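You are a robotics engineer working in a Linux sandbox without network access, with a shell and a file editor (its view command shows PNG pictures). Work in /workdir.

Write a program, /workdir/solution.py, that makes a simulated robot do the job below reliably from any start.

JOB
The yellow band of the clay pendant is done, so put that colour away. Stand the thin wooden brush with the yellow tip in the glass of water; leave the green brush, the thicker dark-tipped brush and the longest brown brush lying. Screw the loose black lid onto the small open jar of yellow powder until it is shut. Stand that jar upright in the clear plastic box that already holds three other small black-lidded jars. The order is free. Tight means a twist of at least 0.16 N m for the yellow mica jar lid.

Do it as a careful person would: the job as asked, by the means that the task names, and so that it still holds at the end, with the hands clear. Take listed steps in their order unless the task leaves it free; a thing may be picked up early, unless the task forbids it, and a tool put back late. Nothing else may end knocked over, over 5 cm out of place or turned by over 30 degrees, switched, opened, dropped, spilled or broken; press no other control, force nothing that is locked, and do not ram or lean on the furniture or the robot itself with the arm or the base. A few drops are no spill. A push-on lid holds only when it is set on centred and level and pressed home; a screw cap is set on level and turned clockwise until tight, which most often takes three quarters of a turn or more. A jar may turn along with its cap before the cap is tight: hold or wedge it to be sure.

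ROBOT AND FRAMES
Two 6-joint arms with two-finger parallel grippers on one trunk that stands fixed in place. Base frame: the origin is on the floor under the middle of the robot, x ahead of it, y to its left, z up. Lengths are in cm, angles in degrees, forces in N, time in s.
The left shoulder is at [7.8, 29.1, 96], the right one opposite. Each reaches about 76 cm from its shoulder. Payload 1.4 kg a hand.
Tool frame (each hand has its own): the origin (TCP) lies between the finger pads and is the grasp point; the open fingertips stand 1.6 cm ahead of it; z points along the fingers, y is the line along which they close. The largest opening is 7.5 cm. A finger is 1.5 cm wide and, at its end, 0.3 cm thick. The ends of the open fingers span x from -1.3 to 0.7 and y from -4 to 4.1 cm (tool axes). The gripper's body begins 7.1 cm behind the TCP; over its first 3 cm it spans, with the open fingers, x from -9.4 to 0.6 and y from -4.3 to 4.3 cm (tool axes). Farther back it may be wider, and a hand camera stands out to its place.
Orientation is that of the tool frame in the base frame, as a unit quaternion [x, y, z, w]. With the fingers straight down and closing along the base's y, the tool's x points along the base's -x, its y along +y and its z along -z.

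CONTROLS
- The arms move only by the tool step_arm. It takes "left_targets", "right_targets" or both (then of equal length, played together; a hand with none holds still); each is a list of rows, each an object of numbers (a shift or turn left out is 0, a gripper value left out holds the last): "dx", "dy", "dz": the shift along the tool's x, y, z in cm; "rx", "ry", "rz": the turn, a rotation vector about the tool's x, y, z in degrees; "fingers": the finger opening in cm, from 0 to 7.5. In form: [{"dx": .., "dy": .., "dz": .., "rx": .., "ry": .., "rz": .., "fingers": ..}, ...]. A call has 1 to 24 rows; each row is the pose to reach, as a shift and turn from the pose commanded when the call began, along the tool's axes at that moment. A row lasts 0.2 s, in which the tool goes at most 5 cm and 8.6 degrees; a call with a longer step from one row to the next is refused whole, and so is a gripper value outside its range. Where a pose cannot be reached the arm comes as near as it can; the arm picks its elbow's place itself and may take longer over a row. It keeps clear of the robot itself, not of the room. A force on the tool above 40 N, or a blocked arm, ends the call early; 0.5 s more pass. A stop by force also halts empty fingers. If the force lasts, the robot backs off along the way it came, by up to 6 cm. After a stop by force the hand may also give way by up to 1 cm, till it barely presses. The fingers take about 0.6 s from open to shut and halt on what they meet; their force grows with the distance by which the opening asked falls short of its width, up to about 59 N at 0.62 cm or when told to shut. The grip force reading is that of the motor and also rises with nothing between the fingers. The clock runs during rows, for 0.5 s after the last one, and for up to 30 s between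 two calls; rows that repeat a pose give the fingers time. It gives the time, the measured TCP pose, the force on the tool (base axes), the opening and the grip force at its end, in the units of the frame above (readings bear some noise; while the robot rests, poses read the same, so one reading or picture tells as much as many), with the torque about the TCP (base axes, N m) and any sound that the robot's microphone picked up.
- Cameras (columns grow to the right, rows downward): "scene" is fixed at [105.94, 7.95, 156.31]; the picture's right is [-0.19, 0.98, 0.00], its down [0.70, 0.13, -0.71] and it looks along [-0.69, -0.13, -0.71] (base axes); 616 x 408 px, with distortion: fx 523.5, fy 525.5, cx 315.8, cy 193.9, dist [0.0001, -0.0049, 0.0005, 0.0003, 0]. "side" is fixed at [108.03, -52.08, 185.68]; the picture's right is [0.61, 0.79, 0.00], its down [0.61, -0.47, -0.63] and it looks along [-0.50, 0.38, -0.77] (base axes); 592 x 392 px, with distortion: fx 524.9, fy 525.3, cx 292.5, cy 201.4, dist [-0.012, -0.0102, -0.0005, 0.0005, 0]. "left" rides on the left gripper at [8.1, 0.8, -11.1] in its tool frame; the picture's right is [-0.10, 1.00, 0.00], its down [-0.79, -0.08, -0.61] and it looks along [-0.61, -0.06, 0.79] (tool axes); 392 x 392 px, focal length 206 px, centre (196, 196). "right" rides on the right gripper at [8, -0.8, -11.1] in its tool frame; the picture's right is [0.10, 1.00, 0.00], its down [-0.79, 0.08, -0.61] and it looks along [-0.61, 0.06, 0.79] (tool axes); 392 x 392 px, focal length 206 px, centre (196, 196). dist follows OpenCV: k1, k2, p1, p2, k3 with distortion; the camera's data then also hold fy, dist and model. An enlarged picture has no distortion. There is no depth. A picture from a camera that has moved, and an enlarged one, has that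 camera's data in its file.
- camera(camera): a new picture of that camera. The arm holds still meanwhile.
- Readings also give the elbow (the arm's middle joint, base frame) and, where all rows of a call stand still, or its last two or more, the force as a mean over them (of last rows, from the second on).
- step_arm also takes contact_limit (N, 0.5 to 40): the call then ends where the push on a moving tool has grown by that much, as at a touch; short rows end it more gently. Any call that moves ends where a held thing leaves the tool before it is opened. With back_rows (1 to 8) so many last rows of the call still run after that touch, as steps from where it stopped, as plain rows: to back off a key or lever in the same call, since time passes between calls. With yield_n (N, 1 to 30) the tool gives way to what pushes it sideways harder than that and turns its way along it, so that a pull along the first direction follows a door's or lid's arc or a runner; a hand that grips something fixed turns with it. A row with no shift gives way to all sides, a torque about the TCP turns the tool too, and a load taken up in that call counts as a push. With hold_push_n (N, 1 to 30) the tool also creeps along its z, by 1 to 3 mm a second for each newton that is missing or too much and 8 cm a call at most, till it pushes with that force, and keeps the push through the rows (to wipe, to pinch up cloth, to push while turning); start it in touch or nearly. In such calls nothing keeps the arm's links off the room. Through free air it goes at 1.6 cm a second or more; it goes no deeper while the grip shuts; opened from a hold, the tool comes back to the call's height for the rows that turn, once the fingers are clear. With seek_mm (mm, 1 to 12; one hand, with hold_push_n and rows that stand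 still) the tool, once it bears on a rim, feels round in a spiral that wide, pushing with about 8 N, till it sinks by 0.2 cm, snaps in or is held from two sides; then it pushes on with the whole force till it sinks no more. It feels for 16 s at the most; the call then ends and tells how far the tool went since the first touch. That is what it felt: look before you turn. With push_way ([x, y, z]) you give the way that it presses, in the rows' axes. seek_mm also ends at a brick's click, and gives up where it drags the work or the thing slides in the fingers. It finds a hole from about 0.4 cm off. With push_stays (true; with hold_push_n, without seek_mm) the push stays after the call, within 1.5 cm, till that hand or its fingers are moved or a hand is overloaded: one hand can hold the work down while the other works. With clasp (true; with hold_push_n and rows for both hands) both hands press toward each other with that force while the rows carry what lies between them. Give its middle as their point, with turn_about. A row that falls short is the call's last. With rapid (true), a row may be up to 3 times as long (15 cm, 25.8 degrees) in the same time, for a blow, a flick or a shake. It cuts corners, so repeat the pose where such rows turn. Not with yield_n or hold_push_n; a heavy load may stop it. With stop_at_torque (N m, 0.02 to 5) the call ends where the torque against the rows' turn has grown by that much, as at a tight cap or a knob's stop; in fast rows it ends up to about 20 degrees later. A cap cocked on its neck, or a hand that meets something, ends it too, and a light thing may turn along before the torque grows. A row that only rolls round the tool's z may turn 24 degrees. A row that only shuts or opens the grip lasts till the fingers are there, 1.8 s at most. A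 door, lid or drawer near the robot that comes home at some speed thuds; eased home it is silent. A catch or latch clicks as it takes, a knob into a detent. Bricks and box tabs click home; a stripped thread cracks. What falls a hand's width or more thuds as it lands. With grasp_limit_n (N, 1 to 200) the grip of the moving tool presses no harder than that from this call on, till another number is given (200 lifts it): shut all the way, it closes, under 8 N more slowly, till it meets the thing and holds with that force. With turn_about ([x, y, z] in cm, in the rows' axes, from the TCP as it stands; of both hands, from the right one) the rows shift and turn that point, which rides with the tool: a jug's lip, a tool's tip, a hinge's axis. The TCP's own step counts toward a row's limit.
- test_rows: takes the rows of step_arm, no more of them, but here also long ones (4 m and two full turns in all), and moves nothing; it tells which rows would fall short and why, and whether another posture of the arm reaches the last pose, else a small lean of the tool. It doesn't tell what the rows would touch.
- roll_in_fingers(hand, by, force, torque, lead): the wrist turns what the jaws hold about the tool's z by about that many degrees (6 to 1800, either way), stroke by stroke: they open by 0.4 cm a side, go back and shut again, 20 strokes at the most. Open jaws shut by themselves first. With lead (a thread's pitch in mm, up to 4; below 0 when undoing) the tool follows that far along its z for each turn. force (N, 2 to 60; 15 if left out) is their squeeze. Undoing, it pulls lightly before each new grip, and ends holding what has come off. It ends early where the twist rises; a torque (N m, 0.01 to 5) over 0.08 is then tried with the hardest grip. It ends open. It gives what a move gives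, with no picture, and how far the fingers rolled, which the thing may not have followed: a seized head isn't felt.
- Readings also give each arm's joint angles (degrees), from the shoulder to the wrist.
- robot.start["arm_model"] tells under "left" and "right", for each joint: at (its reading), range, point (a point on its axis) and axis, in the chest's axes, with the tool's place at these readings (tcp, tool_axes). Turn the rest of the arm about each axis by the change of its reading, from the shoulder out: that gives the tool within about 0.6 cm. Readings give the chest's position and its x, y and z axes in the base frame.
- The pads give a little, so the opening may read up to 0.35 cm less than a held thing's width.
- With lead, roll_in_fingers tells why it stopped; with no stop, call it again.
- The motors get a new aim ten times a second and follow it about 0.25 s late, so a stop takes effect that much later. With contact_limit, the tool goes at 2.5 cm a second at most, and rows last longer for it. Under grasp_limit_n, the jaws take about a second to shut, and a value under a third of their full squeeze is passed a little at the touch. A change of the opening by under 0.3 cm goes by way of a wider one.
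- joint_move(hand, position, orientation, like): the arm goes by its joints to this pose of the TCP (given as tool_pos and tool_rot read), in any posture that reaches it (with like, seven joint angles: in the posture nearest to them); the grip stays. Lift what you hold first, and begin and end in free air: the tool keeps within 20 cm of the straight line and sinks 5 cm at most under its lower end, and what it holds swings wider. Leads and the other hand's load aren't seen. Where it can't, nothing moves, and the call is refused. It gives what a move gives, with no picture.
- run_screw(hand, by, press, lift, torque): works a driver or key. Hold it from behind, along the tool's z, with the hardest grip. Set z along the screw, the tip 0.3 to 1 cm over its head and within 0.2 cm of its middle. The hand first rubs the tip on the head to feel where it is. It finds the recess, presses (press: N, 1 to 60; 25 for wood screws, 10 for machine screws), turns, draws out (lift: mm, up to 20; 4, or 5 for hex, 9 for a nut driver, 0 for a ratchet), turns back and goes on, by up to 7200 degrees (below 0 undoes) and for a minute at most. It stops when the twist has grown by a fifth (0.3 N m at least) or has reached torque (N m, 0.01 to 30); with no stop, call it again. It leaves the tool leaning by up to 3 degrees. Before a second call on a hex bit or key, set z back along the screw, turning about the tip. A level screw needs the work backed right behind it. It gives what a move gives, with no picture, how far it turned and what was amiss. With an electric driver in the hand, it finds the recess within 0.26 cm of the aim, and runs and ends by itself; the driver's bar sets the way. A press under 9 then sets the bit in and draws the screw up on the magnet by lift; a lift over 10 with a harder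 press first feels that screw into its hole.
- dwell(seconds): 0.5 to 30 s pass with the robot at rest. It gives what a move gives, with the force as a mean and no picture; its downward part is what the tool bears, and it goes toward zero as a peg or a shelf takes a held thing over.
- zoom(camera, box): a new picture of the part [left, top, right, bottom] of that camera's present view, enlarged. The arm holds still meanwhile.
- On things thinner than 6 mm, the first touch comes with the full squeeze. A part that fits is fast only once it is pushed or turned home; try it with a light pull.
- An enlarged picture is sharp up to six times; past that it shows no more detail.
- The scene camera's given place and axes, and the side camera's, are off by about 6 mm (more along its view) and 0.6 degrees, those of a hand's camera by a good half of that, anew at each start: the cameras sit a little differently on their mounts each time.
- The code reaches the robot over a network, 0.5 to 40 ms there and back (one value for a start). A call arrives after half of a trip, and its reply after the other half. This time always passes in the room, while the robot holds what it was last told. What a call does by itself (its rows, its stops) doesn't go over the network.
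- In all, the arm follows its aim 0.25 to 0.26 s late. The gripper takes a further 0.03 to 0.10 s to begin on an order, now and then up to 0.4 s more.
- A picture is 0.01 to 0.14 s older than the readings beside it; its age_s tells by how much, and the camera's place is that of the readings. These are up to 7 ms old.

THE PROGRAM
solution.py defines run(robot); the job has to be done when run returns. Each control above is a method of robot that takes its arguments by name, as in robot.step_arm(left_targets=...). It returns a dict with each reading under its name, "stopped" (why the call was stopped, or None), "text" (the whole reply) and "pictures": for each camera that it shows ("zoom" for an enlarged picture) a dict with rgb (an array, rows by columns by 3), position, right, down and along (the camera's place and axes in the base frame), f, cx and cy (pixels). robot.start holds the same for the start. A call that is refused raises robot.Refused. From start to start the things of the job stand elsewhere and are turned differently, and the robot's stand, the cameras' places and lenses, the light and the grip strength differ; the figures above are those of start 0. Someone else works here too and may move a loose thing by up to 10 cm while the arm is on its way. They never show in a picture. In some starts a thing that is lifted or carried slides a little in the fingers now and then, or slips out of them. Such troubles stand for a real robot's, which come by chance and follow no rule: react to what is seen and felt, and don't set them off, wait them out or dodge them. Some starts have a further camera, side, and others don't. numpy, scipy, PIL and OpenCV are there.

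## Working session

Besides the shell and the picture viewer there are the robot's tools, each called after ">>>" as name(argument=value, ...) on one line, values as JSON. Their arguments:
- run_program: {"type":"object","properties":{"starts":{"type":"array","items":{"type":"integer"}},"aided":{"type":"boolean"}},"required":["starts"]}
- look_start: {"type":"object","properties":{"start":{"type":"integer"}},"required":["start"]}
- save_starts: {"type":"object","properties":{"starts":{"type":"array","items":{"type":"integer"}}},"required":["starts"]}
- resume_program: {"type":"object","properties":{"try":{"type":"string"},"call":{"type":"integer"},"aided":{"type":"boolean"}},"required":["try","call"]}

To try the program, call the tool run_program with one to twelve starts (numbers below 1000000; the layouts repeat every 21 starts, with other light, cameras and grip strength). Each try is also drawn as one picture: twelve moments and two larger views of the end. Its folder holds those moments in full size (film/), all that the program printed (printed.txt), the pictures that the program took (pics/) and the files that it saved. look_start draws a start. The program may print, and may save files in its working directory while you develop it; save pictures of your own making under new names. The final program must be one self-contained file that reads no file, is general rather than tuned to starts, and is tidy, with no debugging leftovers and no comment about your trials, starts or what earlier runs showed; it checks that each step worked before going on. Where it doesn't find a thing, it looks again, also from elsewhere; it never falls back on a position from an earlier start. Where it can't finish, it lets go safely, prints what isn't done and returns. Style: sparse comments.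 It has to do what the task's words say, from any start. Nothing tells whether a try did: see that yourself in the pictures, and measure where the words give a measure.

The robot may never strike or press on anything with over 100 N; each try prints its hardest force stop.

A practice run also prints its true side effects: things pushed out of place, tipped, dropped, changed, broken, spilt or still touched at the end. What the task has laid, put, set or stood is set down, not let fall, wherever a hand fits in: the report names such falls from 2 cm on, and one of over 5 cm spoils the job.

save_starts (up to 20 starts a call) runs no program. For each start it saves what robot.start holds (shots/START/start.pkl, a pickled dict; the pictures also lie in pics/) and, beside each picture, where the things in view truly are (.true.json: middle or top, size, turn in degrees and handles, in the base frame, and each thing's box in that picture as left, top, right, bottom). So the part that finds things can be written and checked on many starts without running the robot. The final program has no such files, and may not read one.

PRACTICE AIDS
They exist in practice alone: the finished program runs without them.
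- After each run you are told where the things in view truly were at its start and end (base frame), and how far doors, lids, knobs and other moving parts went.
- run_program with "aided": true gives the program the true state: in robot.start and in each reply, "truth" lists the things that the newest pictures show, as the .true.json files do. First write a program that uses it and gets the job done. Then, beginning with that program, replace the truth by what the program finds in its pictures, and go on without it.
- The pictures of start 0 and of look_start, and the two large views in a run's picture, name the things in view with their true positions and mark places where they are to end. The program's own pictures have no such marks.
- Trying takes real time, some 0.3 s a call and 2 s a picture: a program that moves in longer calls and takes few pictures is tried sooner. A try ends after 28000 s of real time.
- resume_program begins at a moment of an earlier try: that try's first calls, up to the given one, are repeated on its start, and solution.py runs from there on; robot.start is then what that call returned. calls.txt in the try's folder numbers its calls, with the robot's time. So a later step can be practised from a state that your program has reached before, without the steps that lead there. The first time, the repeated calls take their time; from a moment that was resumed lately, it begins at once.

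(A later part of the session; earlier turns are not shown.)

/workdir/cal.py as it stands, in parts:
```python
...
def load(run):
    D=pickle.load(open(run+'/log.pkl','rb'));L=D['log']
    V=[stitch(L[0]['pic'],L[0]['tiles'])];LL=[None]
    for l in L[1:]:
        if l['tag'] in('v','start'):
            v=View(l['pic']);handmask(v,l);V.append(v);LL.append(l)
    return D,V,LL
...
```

```bash
cd /workdir; mkdir -p src
cat > src/p1_base.py <<'E'
"""Put the yellow colour away: lid onto the jar, jar into the clear box, brush into the water glass.

Lengths are in cm, angles in degrees, all places in the base frame.
"""
import itertools

import cv2
import numpy as np
from scipy.spatial.transform import Rotation

UP = np.array([0.0, 0.0, 1.0])
WORKTOP = 80.0                      # nominal; the survey measures it
AREA = (22.0, 78.0, -46.0, 46.0)    # part of the worktop that is searched: x from, to, y from, to


class Trouble(Exception):
    """A step did not work."""


def turn(vector):
    return Rotation.from_rotvec(vector, degrees=True).as_matrix()


def turn_of(matrix):
    return Rotation.from_matrix(matrix).as_rotvec(degrees=True)


def orthonormal(matrix):
    u, _, v = np.linalg.svd(matrix)
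    return u @ v


def unit(v):
    return v / np.linalg.norm(v, axis=-1, keepdims=True)


def heading(angle):
    a = np.radians(angle)
    return np.stack([np.cos(a), np.sin(a), 0 * a], -1)


def bearing(v):
    return float(np.degrees(np.arctan2(v[1], v[0])))


def wrap(angle):
    return (angle + 180) % 360 - 180


def at_height(p, z):
    return np.array([p[0], p[1], z], float)


def apart(a, b):
    return float(np.hypot(a[0] - b[0], a[1] - b[1]))


def attitude(yaw, tilt=0.0):
    """Fingers down, then swung forward by tilt; forward is the side away from the hand's camera."""
    return turn([0, 0, yaw]) @ turn([0, -tilt, 0]) @ np.diag([-1.0, 1.0, -1.0])


def skew(v):
    return np.cross(np.eye(3), v[..., None, :])


E
cat > src/p2_arm.py <<'E'
# ---------------------------------------------------------------- arms

class Chain:
    """Kinematics of one arm, as its motors read it and as it truly stands."""

    JOINTS = [0, 1, 3, 4, 5, 6]
    HOME = np.array([0.0, 20, 85, 75, 90, 0])
    # spread of: six joint zeros, wrist sag (2), mounting place, camera place, camera turn
    SPREAD = np.array([0.7, 0.15, 0.15, 4, 3, 3] + [0.15] * 2 + [0.2] * 3 + [0.06] * 3 + [0.3] * 3)

    def __init__(self, start, side):
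        model, chest = start["arm_model"][side], np.array(start["chest position"])
        self.zero = np.array(model["at"])[self.JOINTS]
        self.limits = np.array(model["range"])[self.JOINTS]
        self.points = np.array(model["point"])[self.JOINTS] + chest
        self.axes = unit(np.array(model["axis"])[self.JOINTS])
        self.tcp = np.array(model["tcp"]) + chest
        self.tool = orthonormal(np.array(model["tool_axes"]).T)
        self.set_errors(np.zeros(len(self.SPREAD)))

    def read(self, q):
        """Tool place, axes, Jacobian (per degree) and joint points for these joint angles."""
        R, t, axes, points = np.eye(3), np.zeros(3), [], []
        for axis, point, angle in zip(self.axes, self.points, np.radians(q - self.zero)):
            axes.append(R @ axis)
            points.append(R @ point + t)
            M = cv2.Rodrigues(axis * angle)[0]
            t, R = R @ (point - M @ point) + t, R @ M
        p, axes, points = R @ self.tcp + t, np.array(axes), np.array(points)
        return p, R @ self.tool, np.vstack([np.radians(np.cross(axes, p - points)).T, axes.T]), points

    def _bent(self, q):
        p, _, J, points = self.read(q)
        weight = np.cross(0.62 * points[5] + 0.38 * p - points[3:5], -0.11 * UP)
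        sag = (weight * J[3:, 3:5].T).sum(1) * (self.errors[6:8] + [0.4, 0.25])
        return q + self.errors[:6] + np.r_[0, 0, 0, sag, 0]

    def set_errors(self, errors):
        self.errors = errors
        self.shift = self.read(self.HOME)[0] - self.read(self._bent(self.HOME))[0] + errors[8:11] - 0.15 * UP

    def true(self, q):
        p, R, J, points = self.read(self._bent(q))
        return p + self.shift, R, J, points + self.shift

    def solve(self, p, R, q, model=None):
        """Joint angles for a pose, and their least distance from a limit (negative: out of reach)."""
        q, weight = q.astype(float), np.array([1, 1, 1, 0.4, 0.4, 0.4])
        for _ in range(30):
            here, axes, J, _ = (model or self.true)(q)
            miss = np.r_[p - here, np.degrees(cv2.Rodrigues(R @ axes.T)[0][:, 0])] * weight
            if np.abs(miss).max() < 0.003:
                return q, self.margin(q)
            J = J * weight[:, None]
            step = np.linalg.solve(J.T @ J + 1e-4 * np.eye(6), J.T @ miss)
            q = q + step * min(1, 25 / np.abs(step).max())
        return q, -90.0

    def margin(self, q):
        both = np.array([q, q + self.errors[:6]])
        return float(min((both - self.limits[:, 0]).min(), (self.limits[:, 1] - both).min()))

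    def posture(self, p, R):
        """Like solve, from a guess with the elbow up."""
        inward = np.sign(self.axes[0][2])
        azimuth = bearing(p - self.points[0])
        roll = wrap(bearing(np.cross(R[:, 1], UP)) - azimuth)
        return self.solve(p, R, np.array([inward * azimuth, 35, 75, 60, 90, -inward * roll]))


class Arm:
    """Moves one hand in true poses, making up for the joints' friction."""

    LAG = np.array([0.14, 0.6, 0.38, 0.2, 0.3, 0.3])
    LAG_MIDDLE = np.array([0.0, 0.05, -0.2, 0.15, 0.0, 0.0])

    def __init__(self, robot, side):
        self.robot, self.side = robot, side
        self.chain = Chain(robot.start, side)
        self.take(robot.start)
        self.aim = self.q + self.LAG_MIDDLE
        picture = robot.start["pictures"][side]
        p, R = self.chain.read(self.q)[:2]
        self.eye = R.T @ (np.array(picture["position"]) - p)
        self.eye_axes = R.T @ camera_axes(picture)

    def take(self, reply):
        side = self.side
        rough = np.array(reply[side + "_joint angles"], float)[Chain.JOINTS]
        p, R, J, _ = self.chain.read(rough)
        weight = np.array([5, 5, 5, 0.3, 0.3, 0.3])
        miss = np.r_[reply[side + "_tool_pos"] - p, turn_of(Rotation.from_quat(reply[side + "_tool_rot"]).as_matrix() @ R.T)]
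        J = J * weight[:, None]
        self.q = rough + np.linalg.solve(J.T @ J + 0.2 * np.eye(6), J.T @ (miss * weight))
        self.gap = reply[side + "_finger_gap"]
        self.force = np.array(reply.get(side + "_mean force", reply[side + "_force"]), float)
        self.torque = np.array(reply[side + "_wrist_torque"], float)
        self.stopped = reply["stopped"]

    @property
    def p(self):
        return self.chain.true(self.q)[0]

    @property
    def R(self):
        return self.chain.true(self.q)[1]

    def command(self, aims, fingers=None, **options):
        """Play joint aims as rows; returns whether they ran to their end."""
        for first in range(0, len(aims), 24):
            p0, R0 = self.chain.read(self.aim)[:2]
            rows = []
            for q in aims[first:first + 24]:
                p, R = self.chain.read(q)[:2]
                values = np.r_[R0.T @ (p - p0), turn_of(R0.T @ R)]
                rows.append(dict(zip(("dx", "dy", "dz", "rx", "ry", "rz"), map(float, values))))
                if fingers is not None:
                    rows[-1]["fingers"] = float(fingers)
            self.take(self.robot.step_arm(**{self.side + "_targets": rows}, **options))
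            self.aim = q.copy()
            if self.stopped or "hold_push_n" in options:
                self.aim = self.q + self.LAG_MIDDLE
            if self.stopped:
                return False
        return True

    def follow(self, postures, fingers=None, **options):
        """Run through postures, each joint's aim leading it by its friction lag."""
        lag, last, aims = self.aim - self.q - self.LAG_MIDDLE, self.q, []
        for q in postures:
            way = np.sign(q - last) * (np.abs(q - last) > 0.04)
            lag = np.where(way == 0, lag, way * np.clip(way * lag, self.LAG, 3 * self.LAG))
            aims.append(q + lag + self.LAG_MIDDLE)
            last = q
        return self.command(aims + [aims[-1]], fingers, **options)

    def line(self, p, R, speed):
        """Postures along the straight way to a pose; speed is in cm a row."""
        p0, R0 = self.p, self.R
        swing = turn_of(R0.T @ R)
        count = int(max(1, np.ceil(np.linalg.norm(p - p0) / speed), np.ceil(np.linalg.norm(swing) / min(6.5, 4 * speed))))
        postures, q = [], self.q
        for s in np.arange(1, count + 1) / count:
            q, margin = self.chain.solve(p0 + s * (p - p0), R0 @ turn(s * swing), q)
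            if margin < min(0.5, self.chain.margin(self.q) - 0.5):
                raise Trouble(f"the {self.side} hand cannot reach {np.round(p, 1)}")
            postures.append(q)
        return postures

    def move(self, p, R=None, fingers=None, speed=2.0, within=None):
        """Go straight to a pose; with within (cm), correct until the hand is that near."""
        R = self.R if R is None else R
        for _ in range(5):
            if not self.follow(self.line(p, R, speed), fingers):
                raise Trouble(f"the {self.side} hand was stopped: {self.stopped}")
            if within is None or np.linalg.norm(self.p - p) < within:
                return

    def swing(self, p, R, fingers=None):
        """Go to a pose in free air by turning the joints evenly."""
        goal, margin = self.chain.posture(p, R)
        if margin < 0.5:
            raise Trouble(f"the {self.side} hand cannot reach {np.round(p, 1)}")
        poses = [self.chain.read(q)[:2] for q in np.linspace(self.q, goal, 13)]
        steps = [max(np.linalg.norm(b[0] - a[0]) / 3.2, np.linalg.norm(turn_of(a[1].T @ b[1])) / 6.5)
                 for a, b in zip(poses, poses[1:])]
        postures = np.linspace(self.q, goal, int(np.ceil(12 * max(steps))) + 1)[1:]
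        if len(postures) and not self.follow(list(postures), fingers):
            raise Trouble(f"the {self.side} hand was stopped: {self.stopped}")

    def grip(self, fingers, force=None):
        options = {} if force is None else {"grasp_limit_n": force}
        self.command([self.aim] * 2, fingers, **options)

    def rest(self, seconds=0.5):
        self.take(self.robot.dwell(seconds=seconds))

    def mount(self, view):
        """Give a picture of this hand the camera's true place."""
        p, R = self.chain.true(view.q)[:2]
        view.C = p + R @ (self.eye + self.chain.errors[11:14])
        view.R = R @ turn(self.chain.errors[14:17]) @ self.eye_axes
        view.tool = p, R

    def look(self, box=None):
        if box is None:
            picture = self.robot.camera(camera=self.side)["pictures"][self.side]
        else:
            picture = self.robot.zoom(camera=self.side, box=[int(b) for b in box])["pictures"]["zoom"]
        view = View(picture)
        view.q, view.arm = self.q, self
        self.mount(view)
        view.hide_gripper(self.gap)
        return view

    def look_at(self, point, radius):
        """An enlarged picture of a ball of that radius."""
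        view = View(self.robot.start["pictures"][self.side])
        view.q = self.q
        self.mount(view)
        return self.look(view.box_around(point, radius))


E
cat > src/p3_view.py <<'E'
# ---------------------------------------------------------------- pictures

def camera_axes(picture):
    return orthonormal(np.array([picture["right"], picture["down"], picture["along"]], float).T)


class View:
    """A picture with its pinhole camera; mask marks the pixels that show the room."""

    def __init__(self, picture):
        self.rgb = np.asarray(picture["rgb"], np.uint8)
        self.C, self.R = np.array(picture["position"], float), camera_axes(picture)
        self.f, self.c = float(picture["f"]), np.array([picture["cx"], picture["cy"]]) - 0.5
        self.mask = np.full(self.rgb.shape[:2], 255, np.uint8)
        self.arm = None

    def pixel(self, points):
        x = (np.asarray(points, float) - self.C) @ self.R
        return x[..., :2] / np.maximum(x[..., 2:], 1e-2) * self.f + self.c

    def ray(self, pixels):
        n = (np.asarray(pixels, float) - self.c) / self.f
        return np.concatenate([n, np.ones_like(n[..., :1])], -1) @ self.R.T

    def on_level(self, pixels, z):
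        ray = self.ray(pixels)
        return self.C + ray * ((z - self.C[2]) / ray[..., 2])[..., None]

    def scale(self, point):
        """Pixels to the cm at a point."""
        return self.f / max((point - self.C) @ self.R[:, 2], 1.0)

    def sample(self, image, pixels):
        flat = np.clip(pixels, -9, 3e4).astype(np.float32).reshape(-1, pixels.shape[-2], 2)
        values = cv2.remap(image, flat[..., 0], flat[..., 1], cv2.INTER_LINEAR)
        return values.reshape(pixels.shape[:-1] + image.shape[2:])

    def shows(self, pixels):
        return self.sample(self.mask, pixels) > 250

    def box_around(self, point, radius):
        size = np.array(self.rgb.shape[1::-1], float)
        reach = np.ptp(self.pixel(point + radius * np.vstack([np.eye(3), -np.eye(3)])), axis=0)
        span = size * np.clip((reach / size).max(), 1 / 6, 1)
        corner = np.clip(self.pixel(point) - span / 2, 0, size - span)
        return [int(v) for v in np.r_[corner, corner + span]]

    def hide(self, points):
        outline = cv2.convexHull(np.clip(self.pixel(points), -9000, 9000).astype(np.int32))
        cv2.fillConvexPoly(self.mask, outline, 0)

    def hide_gripper(self, gap):
        p, R = self.tool
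        finger = np.array([(0.8, -0.12, 1.72), (0.8, 0.5, 1.72), (-0.2, -0.12, 1.72), (0.9, 2.9, -6), (0.9, -0.12, -6),
                           (-9, -0.12, -6), (-9, 2.9, -6)]) + [0, gap / 2, 0]
        body = np.array(list(itertools.product((-10, 0.6), (-7, 7), (-5.5, -12))))
        for part in (finger, finger * [1, -1, 1], body):
            self.hide(part @ R.T + p)

    def top(self, z, grid):
        """The picture laid onto the level z, and where it is valid."""
        onto = np.array([[0, 1 / grid.res, grid.x], [1 / grid.res, 0, grid.y], [0, 0, z]]) - np.outer(self.C, UP)
        H = np.array([[self.f, 0, self.c[0]], [0, self.f, self.c[1]], [0, 0, 1]]) @ self.R.T @ onto
        size = grid.shape[::-1]
        rgb = cv2.warpPerspective(self.rgb, H, size, flags=cv2.INTER_CUBIC | cv2.WARP_INVERSE_MAP,
                                  borderMode=cv2.BORDER_REPLICATE)
        valid = cv2.warpPerspective(self.mask, H, size, flags=cv2.INTER_NEAREST | cv2.WARP_INVERSE_MAP) > 0
        depth = H[2, 0] * np.arange(size[0]) + H[2, 1] * np.arange(size[1])[:, None] + H[2, 2]
        return rgb, valid & (depth > 1) & (self.f ** 2 * (self.C[2] - z) > 12 * depth ** 3)


class Grid:
    """A raster over the worktop: rows run along x, columns along y, res cells to the cm."""

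    def __init__(self, res, area=AREA):
        self.res, self.x, self.y = res, area[0], area[2]
        self.shape = int((area[1] - area[0]) * res) + 1, int((area[3] - area[2]) * res) + 1

    @classmethod
    def around(cls, p, radius, res):
        return cls(res, (p[0] - radius, p[0] + radius, p[1] - radius, p[1] + radius))

    def place(self, row, column, z):
        row, column = np.broadcast_arrays(row, column)
        return np.stack([self.x + row / self.res, self.y + column / self.res, np.full(row.shape, float(z))], -1)

    def places(self, z):
        return self.place(np.arange(self.shape[0])[:, None], np.arange(self.shape[1]), z)

    def sample(self, image, points):
        cells = ((points[..., :2] - [self.x, self.y]) * self.res).astype(np.float32).reshape(-1, points.shape[-2], 2)
        values = cv2.remap(image, cells[..., 1], cells[..., 0], cv2.INTER_LINEAR)
        return values.reshape(points.shape[:-1] + image.shape[2:])


class Overhead:
    """The fixed scene camera; its enlarged pictures are joined into one sharp view."""

    def __init__(self, robot):
        self.robot = robot
        given = View(robot.start["pictures"]["scene"])
        self.C, self.R = given.C, given.R

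    def look(self, area=AREA, detail=18.0, height=8.0):
        whole = self.robot.camera(camera="scene")["pictures"]["scene"]
        view = View(whole)
        view.C, view.R = self.C, self.R
        size = np.array(view.rgb.shape[1::-1])
        spots = np.concatenate([Grid(1, area).places(z).reshape(-1, 3) for z in (WORKTOP, WORKTOP + height)])
        zoom = np.clip(detail / view.scale(spots.mean(0)), 1.5, 6)
        spots = np.clip(view.pixel(spots), 0, size - 1)
        tile = (size / zoom).astype(int)
        first = np.minimum(spots.min(0), size - tile)
        last = np.maximum(spots.max(0) - tile, first)
        counts = np.ceil((last - first) / (tile - 5)).astype(int) + 1
        tiles = []
        for corner in itertools.product(*(np.linspace(a, b, n).astype(int) for a, b, n in zip(first, last, counts))):
            if ((spots >= corner) & (spots <= corner + tile)).all(1).any():
                box = [int(v) for v in np.r_[corner, corner + tile]]
                tiles.append(View(self.robot.zoom(camera="scene", box=box)["pictures"]["zoom"]))
        self._join(view, tiles, whole.get("fy", whole["f"]))
        return view

    def look_at(self, p, radius, detail=24.0, height=5.0):
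        return self.look((p[0] - radius, p[0] + radius, p[1] - radius, p[1] + radius), detail, height)

    @staticmethod
    def _join(view, tiles, fy):
        f = tiles[0].f
        c = np.max([t.c * f / t.f for t in tiles], 0)
        size = tuple(int(v) for v in c + np.max([(t.rgb.shape[1::-1] - t.c) * f / t.f for t in tiles], 0))

        def lay(image, focal, centre, **options):
            k = f / np.asarray(focal)
            return cv2.warpAffine(image, np.c_[np.diag(k), c - k * centre], size, **options).astype(np.float32)

        whole = lay(view.rgb, (view.f, fy), view.c).max(2)
        total, weight = np.zeros(size[::-1] + (3,), np.float32), np.zeros(size[::-1], np.float32)
        for t in tiles:
            rgb = lay(t.rgb, (t.f, t.f), t.c, flags=cv2.INTER_CUBIC, borderMode=cv2.BORDER_REPLICATE)
            inner = cv2.distanceTransform(np.pad(t.mask[1:-1, 1:-1], 1), cv2.DIST_C, 3)
            inner, bright = lay(inner, (t.f, t.f), t.c) ** 3, rgb.max(2)
            both = (inner > 1) & (bright > 20) & (bright < 240) & (whole < 240)
            gain = np.median(whole[both] / bright[both]) if both.any() else 1.0
            total += rgb * (gain * inner)[..., None]
            weight += inner
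        view.rgb = np.clip(total / np.maximum(weight, 1e-6)[..., None], 0, 255).astype(np.uint8)
        view.mask, view.f, view.c = np.uint8(weight > 0) * 255, f, c


# ---------------------------------------------------------------- calibration

def place_camera(arm, views):
    """Measure where the hand's camera sits, from its open fingertips, which stay dark in all these views."""
    view, (p, R) = views[0], views[0].tool
    bright = np.sort([v.rgb.max(2) for v in views], 0)[-2].astype(np.float32)
    across, along = np.meshgrid(np.arange(-1.3, 1.3, 0.01), np.arange(-2, 1.6, 0.01))
    apex, spread, slopes = np.array([0.63, 0.0, 1.48]), arm.gap + 0.34, []
    for side in (-1, 1):
        plane = apex + np.stack([0.8 * along, side * spread / 2 + across, 0.6 * along], -1)
        patch = view.sample(bright, view.pixel(plane @ R.T + p))
        dark = patch < (np.percentile(patch[:60], 15) + np.median(patch[240:])) / 2
        labels = cv2.connectedComponents(np.uint8(dark))[1]
        finger = labels == np.bincount(labels[:30][dark[:30]]).argmax()
        end = np.flatnonzero(finger.sum(1) > 8).max()
        rows = slice(max(end - 15, 0), end + 1)
        ray = np.array([plane[end, 0, 0], plane[rows, :, 1][finger[rows]].mean(), plane[end, 0, 2]]) - R.T @ (view.C - p)
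        slopes.append(ray / ray[2])
    eye = apex - np.mean(slopes, 0) * spread / (slopes[1][1] - slopes[0][1])
    if np.linalg.norm(eye - arm.eye) > 1.8 or abs(slopes[1][0] - slopes[0][0]) > 0.012:
        return False
    arm.eye = eye
    return True


def features(view):
    grid = Grid(12)
    rgb, valid = view.top(WORKTOP + 0.7, grid)
    valid = cv2.erode(np.uint8(valid), np.ones((9, 9), np.uint8))
    x, y, w, h = cv2.boundingRect(valid)
    if min(w, h) < 30:
        return None
    sift = cv2.SIFT_create(nfeatures=2500, contrastThreshold=0.012, edgeThreshold=12, enable_precise_upscale=True)
    keys, looks = sift.detectAndCompute(cv2.cvtColor(rgb[y:y + h, x:x + w], cv2.COLOR_RGB2GRAY), valid[y:y + h, x:x + w])
    if len(keys) < 10:
        return None
    cells = np.array([k.pt for k in keys]) + [x, y]
    places = grid.place(cells[:, 1], cells[:, 0], WORKTOP + 0.7)
    return {"place": places, "ray": (view.pixel(places) - view.c) / view.f,
            "look": np.sqrt(looks / np.maximum(looks.sum(1, keepdims=True), 1)),
            "angle": np.array([k.angle for k in keys]), "size": np.array([k.size for k in keys])}


def matches(a, b, reach):
    likeness = a["look"] @ b["look"].T
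    for axis in (0, 1):
        likeness[np.abs(a["place"][:, axis, None] - b["place"][:, axis]) > reach] = 0
    i, j = np.arange(len(likeness)), likeness.argmax(1)
    best, mutual = likeness[i, j], likeness.argmax(0)[j] == i
    likeness[i, j] = 0
    good = (mutual & (1 - best < 0.6 * (1 - np.maximum(likeness.max(1), 0.7)))
            & (np.abs(wrap(a["angle"] - b["angle"][j])) < 25) & (np.abs(np.log(a["size"] / b["size"][j])) < 0.45))
    i, j = i[good], j[good]
    if len(i) >= 8:
        agree = cv2.findHomography(a["place"][i, :2], b["place"][j, :2], cv2.RANSAC, 2.0)[1]
        if agree is not None and agree.sum() >= 7:
            return zip(i[agree[:, 0] > 0], j[agree[:, 0] > 0])
    return []


def landmarks(views, reach):
    """Spots seen in several views: their rough places, and per sighting the view, the spot and the ray."""
    found, parent = [features(v) for v in views], {}

    def root(node):
        while parent.setdefault(node, node) != node:
            node = parent[node]
        return node

    for a, b in itertools.combinations([k for k, f in enumerate(found) if f], 2):
        for i, j in matches(found[a], found[b], reach):
            parent[root((a, i))] = root((b, j))
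    tracks, places, sightings = {}, [], []
    for node in list(parent):
        tracks.setdefault(root(node), []).append(node)
    for track in tracks.values():
        seen = {v for v, _ in track}
        if len(seen) == len(track) and (len(track) > 2 or 0 in seen):
            sightings += [(v, len(places), *found[v]["ray"][i]) for v, i in track]
            places.append(np.mean([found[v]["place"][i] for v, i in track], 0))
    if len(places) < 40:
        raise Trouble("the cameras see too little in common")
    sightings = np.array(sightings)
    return np.array(places), sightings[:, 0].astype(int), sightings[:, 1].astype(int), sightings[:, 2:]


def calibrate(views, arms, given, reach):
    """Bundle adjustment of the arms' errors and the scene camera (views[0], nominally at given).

    Returns the places of the landmarks that the scene camera confirms, and each view's count of good sightings.
    """
    X, of_view, of_spot, rays = landmarks(views, reach)
    n, m = len(views), len(Chain.SPREAD)
    own = m * len(arms)
    spread = np.r_[np.tile(Chain.SPREAD, len(arms)), [0.45] * 6, ([0.07] * 3 + [0.15] * 3) * (n - 1)]
    state = np.r_[np.concatenate([arm.chain.errors for arm in arms]), np.zeros(6 * n)]
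    state[own:own + 6] = np.r_[views[0].C - given.C, turn_of(views[0].R @ given.R.T)]

    def cameras(state):
        for k, arm in enumerate(arms):
            arm.chain.set_errors(state[k * m:(k + 1) * m].copy())
        views[0].C, views[0].R = given.C, given.R
        for view in views[1:]:
            view.arm.mount(view)
        extra = state[own:].reshape(n, 6)
        return np.array([v.C for v in views]) + extra[:, :3], turn(extra[:, 3:]) @ np.array([v.R for v in views])

    C, R = cameras(state)
    D = np.c_[np.zeros((6 * n, own)), np.eye(6 * n)]
    for k in range(own):
        C1, R1 = cameras(state + 0.1 * (np.arange(len(state)) == k))
        D[:, k] = np.c_[C1 - C, turn_of(R1 @ R.transpose(0, 2, 1))].ravel() / 0.1
    for step in range(24):
        C, R = cameras(state)
        sight = X[of_spot] - C[of_view]
        x = np.einsum("nji,nj->ni", R[of_view], sight)
        gain = np.linalg.norm(sight, axis=1)[:, None] / 0.04
        miss = (x[:, :2] / x[:, 2:] - rays) * gain
        J = np.concatenate([np.broadcast_to(np.eye(2), (len(x), 2, 2)), -x[:, :2, None] / x[:, 2:, None]], 2)
        J_spot = (J * (gain / x[:, 2:])[..., None]) @ R[of_view].transpose(0, 2, 1)
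        J_view = np.concatenate([-J_spot, np.radians(J_spot @ skew(sight))], 2)
        slack = max(1.0, 4 * reach * 0.75 ** step)
        weight = (1 / (slack + (miss ** 2).sum(1) / slack) ** 2)[:, None, None]
        W_view, W_spot = weight * J_view.transpose(0, 2, 1), weight * J_spot.transpose(0, 2, 1)
        H, g = np.zeros((n, n, 6, 6)), np.zeros((n, 6))
        V, h = np.tile(1e-3 * np.eye(3), (len(X), 1, 1)), np.zeros((len(X), 3))
        np.add.at(H, (of_view, of_view), W_view @ J_view)
        np.add.at(g, of_view, (W_view @ miss[..., None])[..., 0])
        np.add.at(V, of_spot, W_spot @ J_spot)
        np.add.at(h, of_spot, (W_spot @ miss[..., None])[..., 0])
        rise = X[:, 2] - np.median(X[:, 2])
        V[:, 2, 2] += 0.02 / (1 + rise ** 2)
        h[:, 2] += 0.02 * rise / (1 + rise ** 2)
        B = np.zeros((len(X), n, 6, 3))
        B[of_spot, of_view] = W_view @ J_spot
        B, V = B.reshape(len(X), 6 * n, 3), np.linalg.inv(V)
        BV, B = (M.transpose(1, 0, 2).reshape(6 * n, -1) for M in (B @ V, B))
        H = H.transpose(0, 2, 1, 3).reshape(6 * n, 6 * n) - BV @ B.T
        change = -np.linalg.solve(D.T @ H @ D + np.diag(spread ** -2.0), D.T @ (g.ravel() - BV @ h.ravel()) + state / spread ** 2)
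        state = state + change
        X = X - (V @ (h + (B.T @ D @ change).reshape(-1, 3))[..., None])[..., 0]
    for view, place, axes in zip(views, *cameras(state)):
        view.C, view.R = place, axes
    good = (miss ** 2).sum(1) < 6
    support = np.bincount(of_spot[good], minlength=len(X))
    confirmed = [s for s in of_spot[good & (of_view == 0)] if support[s] > 1]
    return X[confirmed], np.bincount(of_view[good], minlength=n)


E
cat > t_cal.py <<'E'
import sys,pickle,time,glob
for f in sorted(glob.glob('src/p[123]*.py')): exec(open(f).read())
np.set_printoptions(suppress=True,linewidth=220,precision=2)
class Fake: pass
for st in (0,1,8,15):
    run=f'runs/007_start{st}';D=pickle.load(open(run+'/log.pkl','rb'));L=D['log'];rb=Fake();rb.start=D['start']
    Rt,Ct,_,_,LL,_,_=pickle.load(open(run+'/true.pkl','rb'))
    sc=View(L[0]['pic']);Overhead._join(sc,[View(t) for t in L[0]['tiles']],L[0]['pic']['fy'])
    arms={s:Arm(rb,s) for s in('left','right')}
    def mk(l):
        a=arms[l['side']];v=View(l['pic']);v.q=a.chain.solve(l['p'],l['R'],l['q'],a.chain.read)[0];v.arm=a;a.mount(v);v.hide_gripper(l['gap']);return v
    for s,a in arms.items():
        e=a.eye.copy();print(s,place_camera(a,[mk(l) for l in L if l['side']==s and l['tag']=='z'][:4]),a.eye-e,end='; ')
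    print()
    allv=[mk(l) for l in L[1:] if l['tag'] in('v','start')]
    V=[sc]+[allv[i] for i in (0,2,4,6,9,11,14,16,18,21,22)]
    t=time.time()
    for reach in (9,3.5):
        X,cnt=calibrate(V,list(arms.values()),View(L[0]['pic']),reach)
    print(' t',round(time.time()-t),len(X),cnt,'z pct',np.percentile(X[:,2],[5,15,30,50]))
    for s,a in arms.items():
        E=[]
        for i,v in enumerate(allv):
            if v.arm is a: a.mount(v);E.append(np.r_[v.C-Ct[i+1],turn_of(v.R@Rt[i+1].T)])
        print('  ',s,'mean',np.median(E,0),'sd',np.std(E,0),a.chain.errors[:6])
E
python3 t_cal.py
```

```text
left True [ 0.2   0.05 -0.17]; right True [-0.49 -0.36 -0.15]; 
 t 5 190 [199  44 110 121 150 121  94  36  69  59 124 109] z pct [79.86 79.9  79.94 80.01]
   left mean [-0.15 -0.14  0.06  0.13  0.29 -0.15] sd [0.07 0.08 0.05 0.12 0.1  0.2 ] [-0.17  0.02 -0.   -8.03 -0.33  3.77]
   right mean [-0.17 -0.13  0.12 -0.02  0.64 -0.14] sd [0.08 0.07 0.08 0.23 0.19 0.23] [-0.05  0.04 -0.01 -0.47 -0.8  -0.73]
left True [ 0.1  -0.07  0.37]; right False [0. 0. 0.]; 
 t 5 217 [230 109 182 129 136 137 218  78  56  30 162 192] z pct [79.86 79.95 80.1  80.64]
   left mean [ 0.07  0.2   0.13  0.12  0.49 -0.22] sd [0.05 0.05 0.06 0.16 0.13 0.11] [-0.24  0.07  0.    0.31  0.06  1.66]
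   right mean [-0.07  0.11  0.04  0.14  0.5  -0.2 ] sd [0.07 0.06 0.05 0.11 0.13 0.1 ] [0.92 0.01 0.   3.85 2.48 0.58]
left True [0.23 0.11 0.1 ]; right True [ 1.02 -0.29 -0.38]; 
 t 5 176 [189  78 157 134 160 117 225  45  52  15 153 111] z pct [80.14 80.2  80.24 80.45]
   left mean [ 0.17  0.09  0.06 -0.15  0.67 -0.54] sd [0.05 0.1  0.07 0.15 0.1  0.12] [-0.18  0.07  0.01 -0.53 -0.59  1.38]
   right mean [-0.16  0.15  0.18 -0.09  0.7  -0.44] sd [0.12 0.09 0.11 0.12 0.24 0.09] [ 0.23  0.03 -0.01 -1.33  1.73 -0.24]
left True [ 0.36  0.21 -0.51]; right True [0.55 0.28 0.07]; 
 t 5 166 [178  75 104 122 114 113 142  74 125  69 142 144] z pct [79.95 79.99 80.06 80.12]
   left mean [ 0.05  0.06  0.21  0.16  0.92 -0.45] sd [0.06 0.08 0.1  0.1  0.11 0.15] [-0.56  0.07  0.01 -0.79 -1.42  2.21]
   right mean [-0.16  0.16  0.04  0.25  0.78 -0.32] sd [0.08 0.09 0.11 0.12 0.11 0.1 ] [-0.2   0.08  0.   -0.49 -1.47  0.01]
```

```bash
cd /workdir && ls -la && wc -l src/*.py
```

```text
total 124
drwxr-xr-x  8 agent agent 4096 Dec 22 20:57 .
drwxr-xr-x 22 root  root  4096 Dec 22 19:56 ..
-rw-r--r--  1 agent agent  690 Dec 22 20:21 an3.py
-rw-r--r--  1 agent agent  692 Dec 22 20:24 an4.py
-rw-r--r--  1 agent agent 2493 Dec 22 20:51 an5.py
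-rw-r--r--  1 agent agent 1660 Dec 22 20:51 an6.py
-rw-r--r--  1 agent agent 1512 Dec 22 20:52 an7.py
-rw-r--r--  1 agent agent 1126 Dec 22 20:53 an8.py
-rw-r--r--  1 agent agent 1678 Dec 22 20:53 an9.py
-rw-r--r--  1 agent agent 5555 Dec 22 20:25 base.py
-rw-r--r--  1 agent agent 8263 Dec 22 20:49 cal.py
-rw-r--r--  1 agent agent  556 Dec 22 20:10 exp1.py
-rw-r--r--  1 agent agent  677 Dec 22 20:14 exp2.py
-rw-r--r--  1 agent agent  666 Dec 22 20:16 exp3.py
-rw-r--r--  1 agent agent 1049 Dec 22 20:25 exp4.py
-rw-r--r--  1 agent agent  781 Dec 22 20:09 mont.py
drwxr-xr-x  2 agent agent 4096 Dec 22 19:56 pics
drwxr-xr-x 11 agent agent 4096 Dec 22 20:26 runs
-rw-r--r--  1 agent agent 4905 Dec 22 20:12 sfm.py
drwxr-xr-x 36 agent agent 4096 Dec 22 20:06 shots
-rw-r--r--  1 agent agent 6604 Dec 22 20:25 solution.py
drwxr-xr-x  2 agent agent 4096 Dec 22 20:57 src
drwxr-xr-x  3 agent agent 4096 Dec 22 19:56 start0
-rw-r--r--  1 agent agent 1415 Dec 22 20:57 t_cal.py
drwxr-xr-x  2 agent agent 4096 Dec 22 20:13 tmp
   66 src/p1_base.py
  203 src/p2_arm.py
  299 src/p3_view.py
  568 total
```

```bash
cd /workdir && cat src/p1_base.py src/p2_arm.py
```

```text
"""Put the yellow colour away: lid onto the jar, jar into the clear box, brush into the water glass.

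Lengths are in cm, angles in degrees, all places in the base frame.
"""
import itertools

import cv2
import numpy as np
from scipy.spatial.transform import Rotation

UP = np.array([0.0, 0.0, 1.0])
WORKTOP = 80.0                      # nominal; the survey measures it
AREA = (22.0, 78.0, -46.0, 46.0)    # part of the worktop that is searched: x from, to, y from, to


class Trouble(Exception):
    """A step did not work."""


def turn(vector):
    return Rotation.from_rotvec(vector, degrees=True).as_matrix()


def turn_of(matrix):
    return Rotation.from_matrix(matrix).as_rotvec(degrees=True)


def orthonormal(matrix):
    u, _, v = np.linalg.svd(matrix)
    return u @ v


def unit(v):
    return v / np.linalg.norm(v, axis=-1, keepdims=True)


def heading(angle):
    a = np.radians(angle)
    return np.stack([np.cos(a), np.sin(a), 0 * a], -1)


def bearing(v):
    return float(np.degrees(np.arctan2(v[1], v[0])))


def wrap(angle):
    return (angle + 180) % 360 - 180


def at_height(p, z):
    return np.array([p[0], p[1], z], float)


def apart(a, b):
    return float(np.hypot(a[0] - b[0], a[1] - b[1]))


def attitude(yaw, tilt=0.0):
    """Fingers down, then swung forward by tilt; forward is the side away from the hand's camera."""
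    return turn([0, 0, yaw]) @ turn([0, -tilt, 0]) @ np.diag([-1.0, 1.0, -1.0])


def skew(v):
    return np.cross(np.eye(3), v[..., None, :])


# ---------------------------------------------------------------- arms

class Chain:
    """Kinematics of one arm, as its motors read it and as it truly stands."""

    JOINTS = [0, 1, 3, 4, 5, 6]
    HOME = np.array([0.0, 20, 85, 75, 90, 0])
    # spread of: six joint zeros, wrist sag (2), mounting place, camera place, camera turn
    SPREAD = np.array([0.7, 0.15, 0.15, 4, 3, 3] + [0.15] * 2 + [0.2] * 3 + [0.06] * 3 + [0.3] * 3)

    def __init__(self, start, side):
        model, chest = start["arm_model"][side], np.array(start["chest position"])
        self.zero = np.array(model["at"])[self.JOINTS]
        self.limits = np.array(model["range"])[self.JOINTS]
        self.points = np.array(model["point"])[self.JOINTS] + chest
        self.axes = unit(np.array(model["axis"])[self.JOINTS])
        self.tcp = np.array(model["tcp"]) + chest
        self.tool = orthonormal(np.array(model["tool_axes"]).T)
        self.set_errors(np.zeros(len(self.SPREAD)))

    def read(self, q):
        """Tool place, axes, Jacobian (per degree) and joint points for these joint angles."""
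        R, t, axes, points = np.eye(3), np.zeros(3), [], []
        for axis, point, angle in zip(self.axes, self.points, np.radians(q - self.zero)):
            axes.append(R @ axis)
            points.append(R @ point + t)
            M = cv2.Rodrigues(axis * angle)[0]
            t, R = R @ (point - M @ point) + t, R @ M
        p, axes, points = R @ self.tcp + t, np.array(axes), np.array(points)
        return p, R @ self.tool, np.vstack([np.radians(np.cross(axes, p - points)).T, axes.T]), points

    def _bent(self, q):
        p, _, J, points = self.read(q)
        weight = np.cross(0.62 * points[5] + 0.38 * p - points[3:5], -0.11 * UP)
        sag = (weight * J[3:, 3:5].T).sum(1) * (self.errors[6:8] + [0.4, 0.25])
        return q + self.errors[:6] + np.r_[0, 0, 0, sag, 0]

    def set_errors(self, errors):
        self.errors = errors
        self.shift = self.read(self.HOME)[0] - self.read(self._bent(self.HOME))[0] + errors[8:11] - 0.15 * UP

    def true(self, q):
        p, R, J, points = self.read(self._bent(q))
        return p + self.shift, R, J, points + self.shift

    def solve(self, p, R, q, model=None):
        """Joint angles for a pose, and their least distance from a limit (negative: out of reach)."""
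        q, weight = q.astype(float), np.array([1, 1, 1, 0.4, 0.4, 0.4])
        for _ in range(30):
            here, axes, J, _ = (model or self.true)(q)
            miss = np.r_[p - here, np.degrees(cv2.Rodrigues(R @ axes.T)[0][:, 0])] * weight
            if np.abs(miss).max() < 0.003:
                return q, self.margin(q)
            J = J * weight[:, None]
            step = np.linalg.solve(J.T @ J + 1e-4 * np.eye(6), J.T @ miss)
            q = q + step * min(1, 25 / np.abs(step).max())
        return q, -90.0

    def margin(self, q):
        both = np.array([q, q + self.errors[:6]])
        return float(min((both - self.limits[:, 0]).min(), (self.limits[:, 1] - both).min()))

    def posture(self, p, R):
        """Like solve, from a guess with the elbow up."""
        inward = np.sign(self.axes[0][2])
        azimuth = bearing(p - self.points[0])
        roll = wrap(bearing(np.cross(R[:, 1], UP)) - azimuth)
        return self.solve(p, R, np.array([inward * azimuth, 35, 75, 60, 90, -inward * roll]))


class Arm:
    """Moves one hand in true poses, making up for the joints' friction."""

    LAG = np.array([0.14, 0.6, 0.38, 0.2, 0.3, 0.3])
    LAG_MIDDLE = np.array([0.0, 0.05, -0.2, 0.15, 0.0, 0.0])

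    def __init__(self, robot, side):
        self.robot, self.side = robot, side
        self.chain = Chain(robot.start, side)
        self.take(robot.start)
        self.aim = self.q + self.LAG_MIDDLE
        picture = robot.start["pictures"][side]
        p, R = self.chain.read(self.q)[:2]
        self.eye = R.T @ (np.array(picture["position"]) - p)
        self.eye_axes = R.T @ camera_axes(picture)

    def take(self, reply):
        side = self.side
        rough = np.array(reply[side + "_joint angles"], float)[Chain.JOINTS]
        p, R, J, _ = self.chain.read(rough)
        weight = np.array([5, 5, 5, 0.3, 0.3, 0.3])
        miss = np.r_[reply[side + "_tool_pos"] - p, turn_of(Rotation.from_quat(reply[side + "_tool_rot"]).as_matrix() @ R.T)]
        J = J * weight[:, None]
        self.q = rough + np.linalg.solve(J.T @ J + 0.2 * np.eye(6), J.T @ (miss * weight))
        self.gap = reply[side + "_finger_gap"]
        self.force = np.array(reply.get(side + "_mean force", reply[side + "_force"]), float)
        self.torque = np.array(reply[side + "_wrist_torque"], float)
        self.stopped = reply["stopped"]

    @property
    def p(self):
        return self.chain.true(self.q)[0]

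    @property
    def R(self):
        return self.chain.true(self.q)[1]

    def command(self, aims, fingers=None, **options):
        """Play joint aims as rows; returns whether they ran to their end."""
        for first in range(0, len(aims), 24):
            p0, R0 = self.chain.read(self.aim)[:2]
            rows = []
            for q in aims[first:first + 24]:
                p, R = self.chain.read(q)[:2]
                values = np.r_[R0.T @ (p - p0), turn_of(R0.T @ R)]
                rows.append(dict(zip(("dx", "dy", "dz", "rx", "ry", "rz"), map(float, values))))
                if fingers is not None:
                    rows[-1]["fingers"] = float(fingers)
            self.take(self.robot.step_arm(**{self.side + "_targets": rows}, **options))
            self.aim = q.copy()
            if self.stopped or "hold_push_n" in options:
                self.aim = self.q + self.LAG_MIDDLE
            if self.stopped:
                return False
        return True

    def follow(self, postures, fingers=None, **options):
        """Run through postures, each joint's aim leading it by its friction lag."""
        lag, last, aims = self.aim - self.q - self.LAG_MIDDLE, self.q, []
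        for q in postures:
            way = np.sign(q - last) * (np.abs(q - last) > 0.04)
            lag = np.where(way == 0, lag, way * np.clip(way * lag, self.LAG, 3 * self.LAG))
            aims.append(q + lag + self.LAG_MIDDLE)
            last = q
        return self.command(aims + [aims[-1]], fingers, **options)

    def line(self, p, R, speed):
        """Postures along the straight way to a pose; speed is in cm a row."""
        p0, R0 = self.p, self.R
        swing = turn_of(R0.T @ R)
        count = int(max(1, np.ceil(np.linalg.norm(p - p0) / speed), np.ceil(np.linalg.norm(swing) / min(6.5, 4 * speed))))
        postures, q = [], self.q
        for s in np.arange(1, count + 1) / count:
            q, margin = self.chain.solve(p0 + s * (p - p0), R0 @ turn(s * swing), q)
            if margin < min(0.5, self.chain.margin(self.q) - 0.5):
                raise Trouble(f"the {self.side} hand cannot reach {np.round(p, 1)}")
            postures.append(q)
        return postures

    def move(self, p, R=None, fingers=None, speed=2.0, within=None):
        """Go straight to a pose; with within (cm), correct until the hand is that near."""
        R = self.R if R is None else R
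        for _ in range(5):
            if not self.follow(self.line(p, R, speed), fingers):
                raise Trouble(f"the {self.side} hand was stopped: {self.stopped}")
            if within is None or np.linalg.norm(self.p - p) < within:
                return

    def swing(self, p, R, fingers=None):
        """Go to a pose in free air by turning the joints evenly."""
        goal, margin = self.chain.posture(p, R)
        if margin < 0.5:
            raise Trouble(f"the {self.side} hand cannot reach {np.round(p, 1)}")
        poses = [self.chain.read(q)[:2] for q in np.linspace(self.q, goal, 13)]
        steps = [max(np.linalg.norm(b[0] - a[0]) / 3.2, np.linalg.norm(turn_of(a[1].T @ b[1])) / 6.5)
                 for a, b in zip(poses, poses[1:])]
        postures = np.linspace(self.q, goal, int(np.ceil(12 * max(steps))) + 1)[1:]
        if len(postures) and not self.follow(list(postures), fingers):
            raise Trouble(f"the {self.side} hand was stopped: {self.stopped}")

    def grip(self, fingers, force=None):
        options = {} if force is None else {"grasp_limit_n": force}
        self.command([self.aim] * 2, fingers, **options)

    def rest(self, seconds=0.5):
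        self.take(self.robot.dwell(seconds=seconds))

    def mount(self, view):
        """Give a picture of this hand the camera's true place."""
        p, R = self.chain.true(view.q)[:2]
        view.C = p + R @ (self.eye + self.chain.errors[11:14])
        view.R = R @ turn(self.chain.errors[14:17]) @ self.eye_axes
        view.tool = p, R

    def look(self, box=None):
        if box is None:
            picture = self.robot.camera(camera=self.side)["pictures"][self.side]
        else:
            picture = self.robot.zoom(camera=self.side, box=[int(b) for b in box])["pictures"]["zoom"]
        view = View(picture)
        view.q, view.arm = self.q, self
        self.mount(view)
        view.hide_gripper(self.gap)
        return view

    def look_at(self, point, radius):
        """An enlarged picture of a ball of that radius."""
        view = View(self.robot.start["pictures"][self.side])
        view.q = self.q
        self.mount(view)
        return self.look(view.box_around(point, radius))
```

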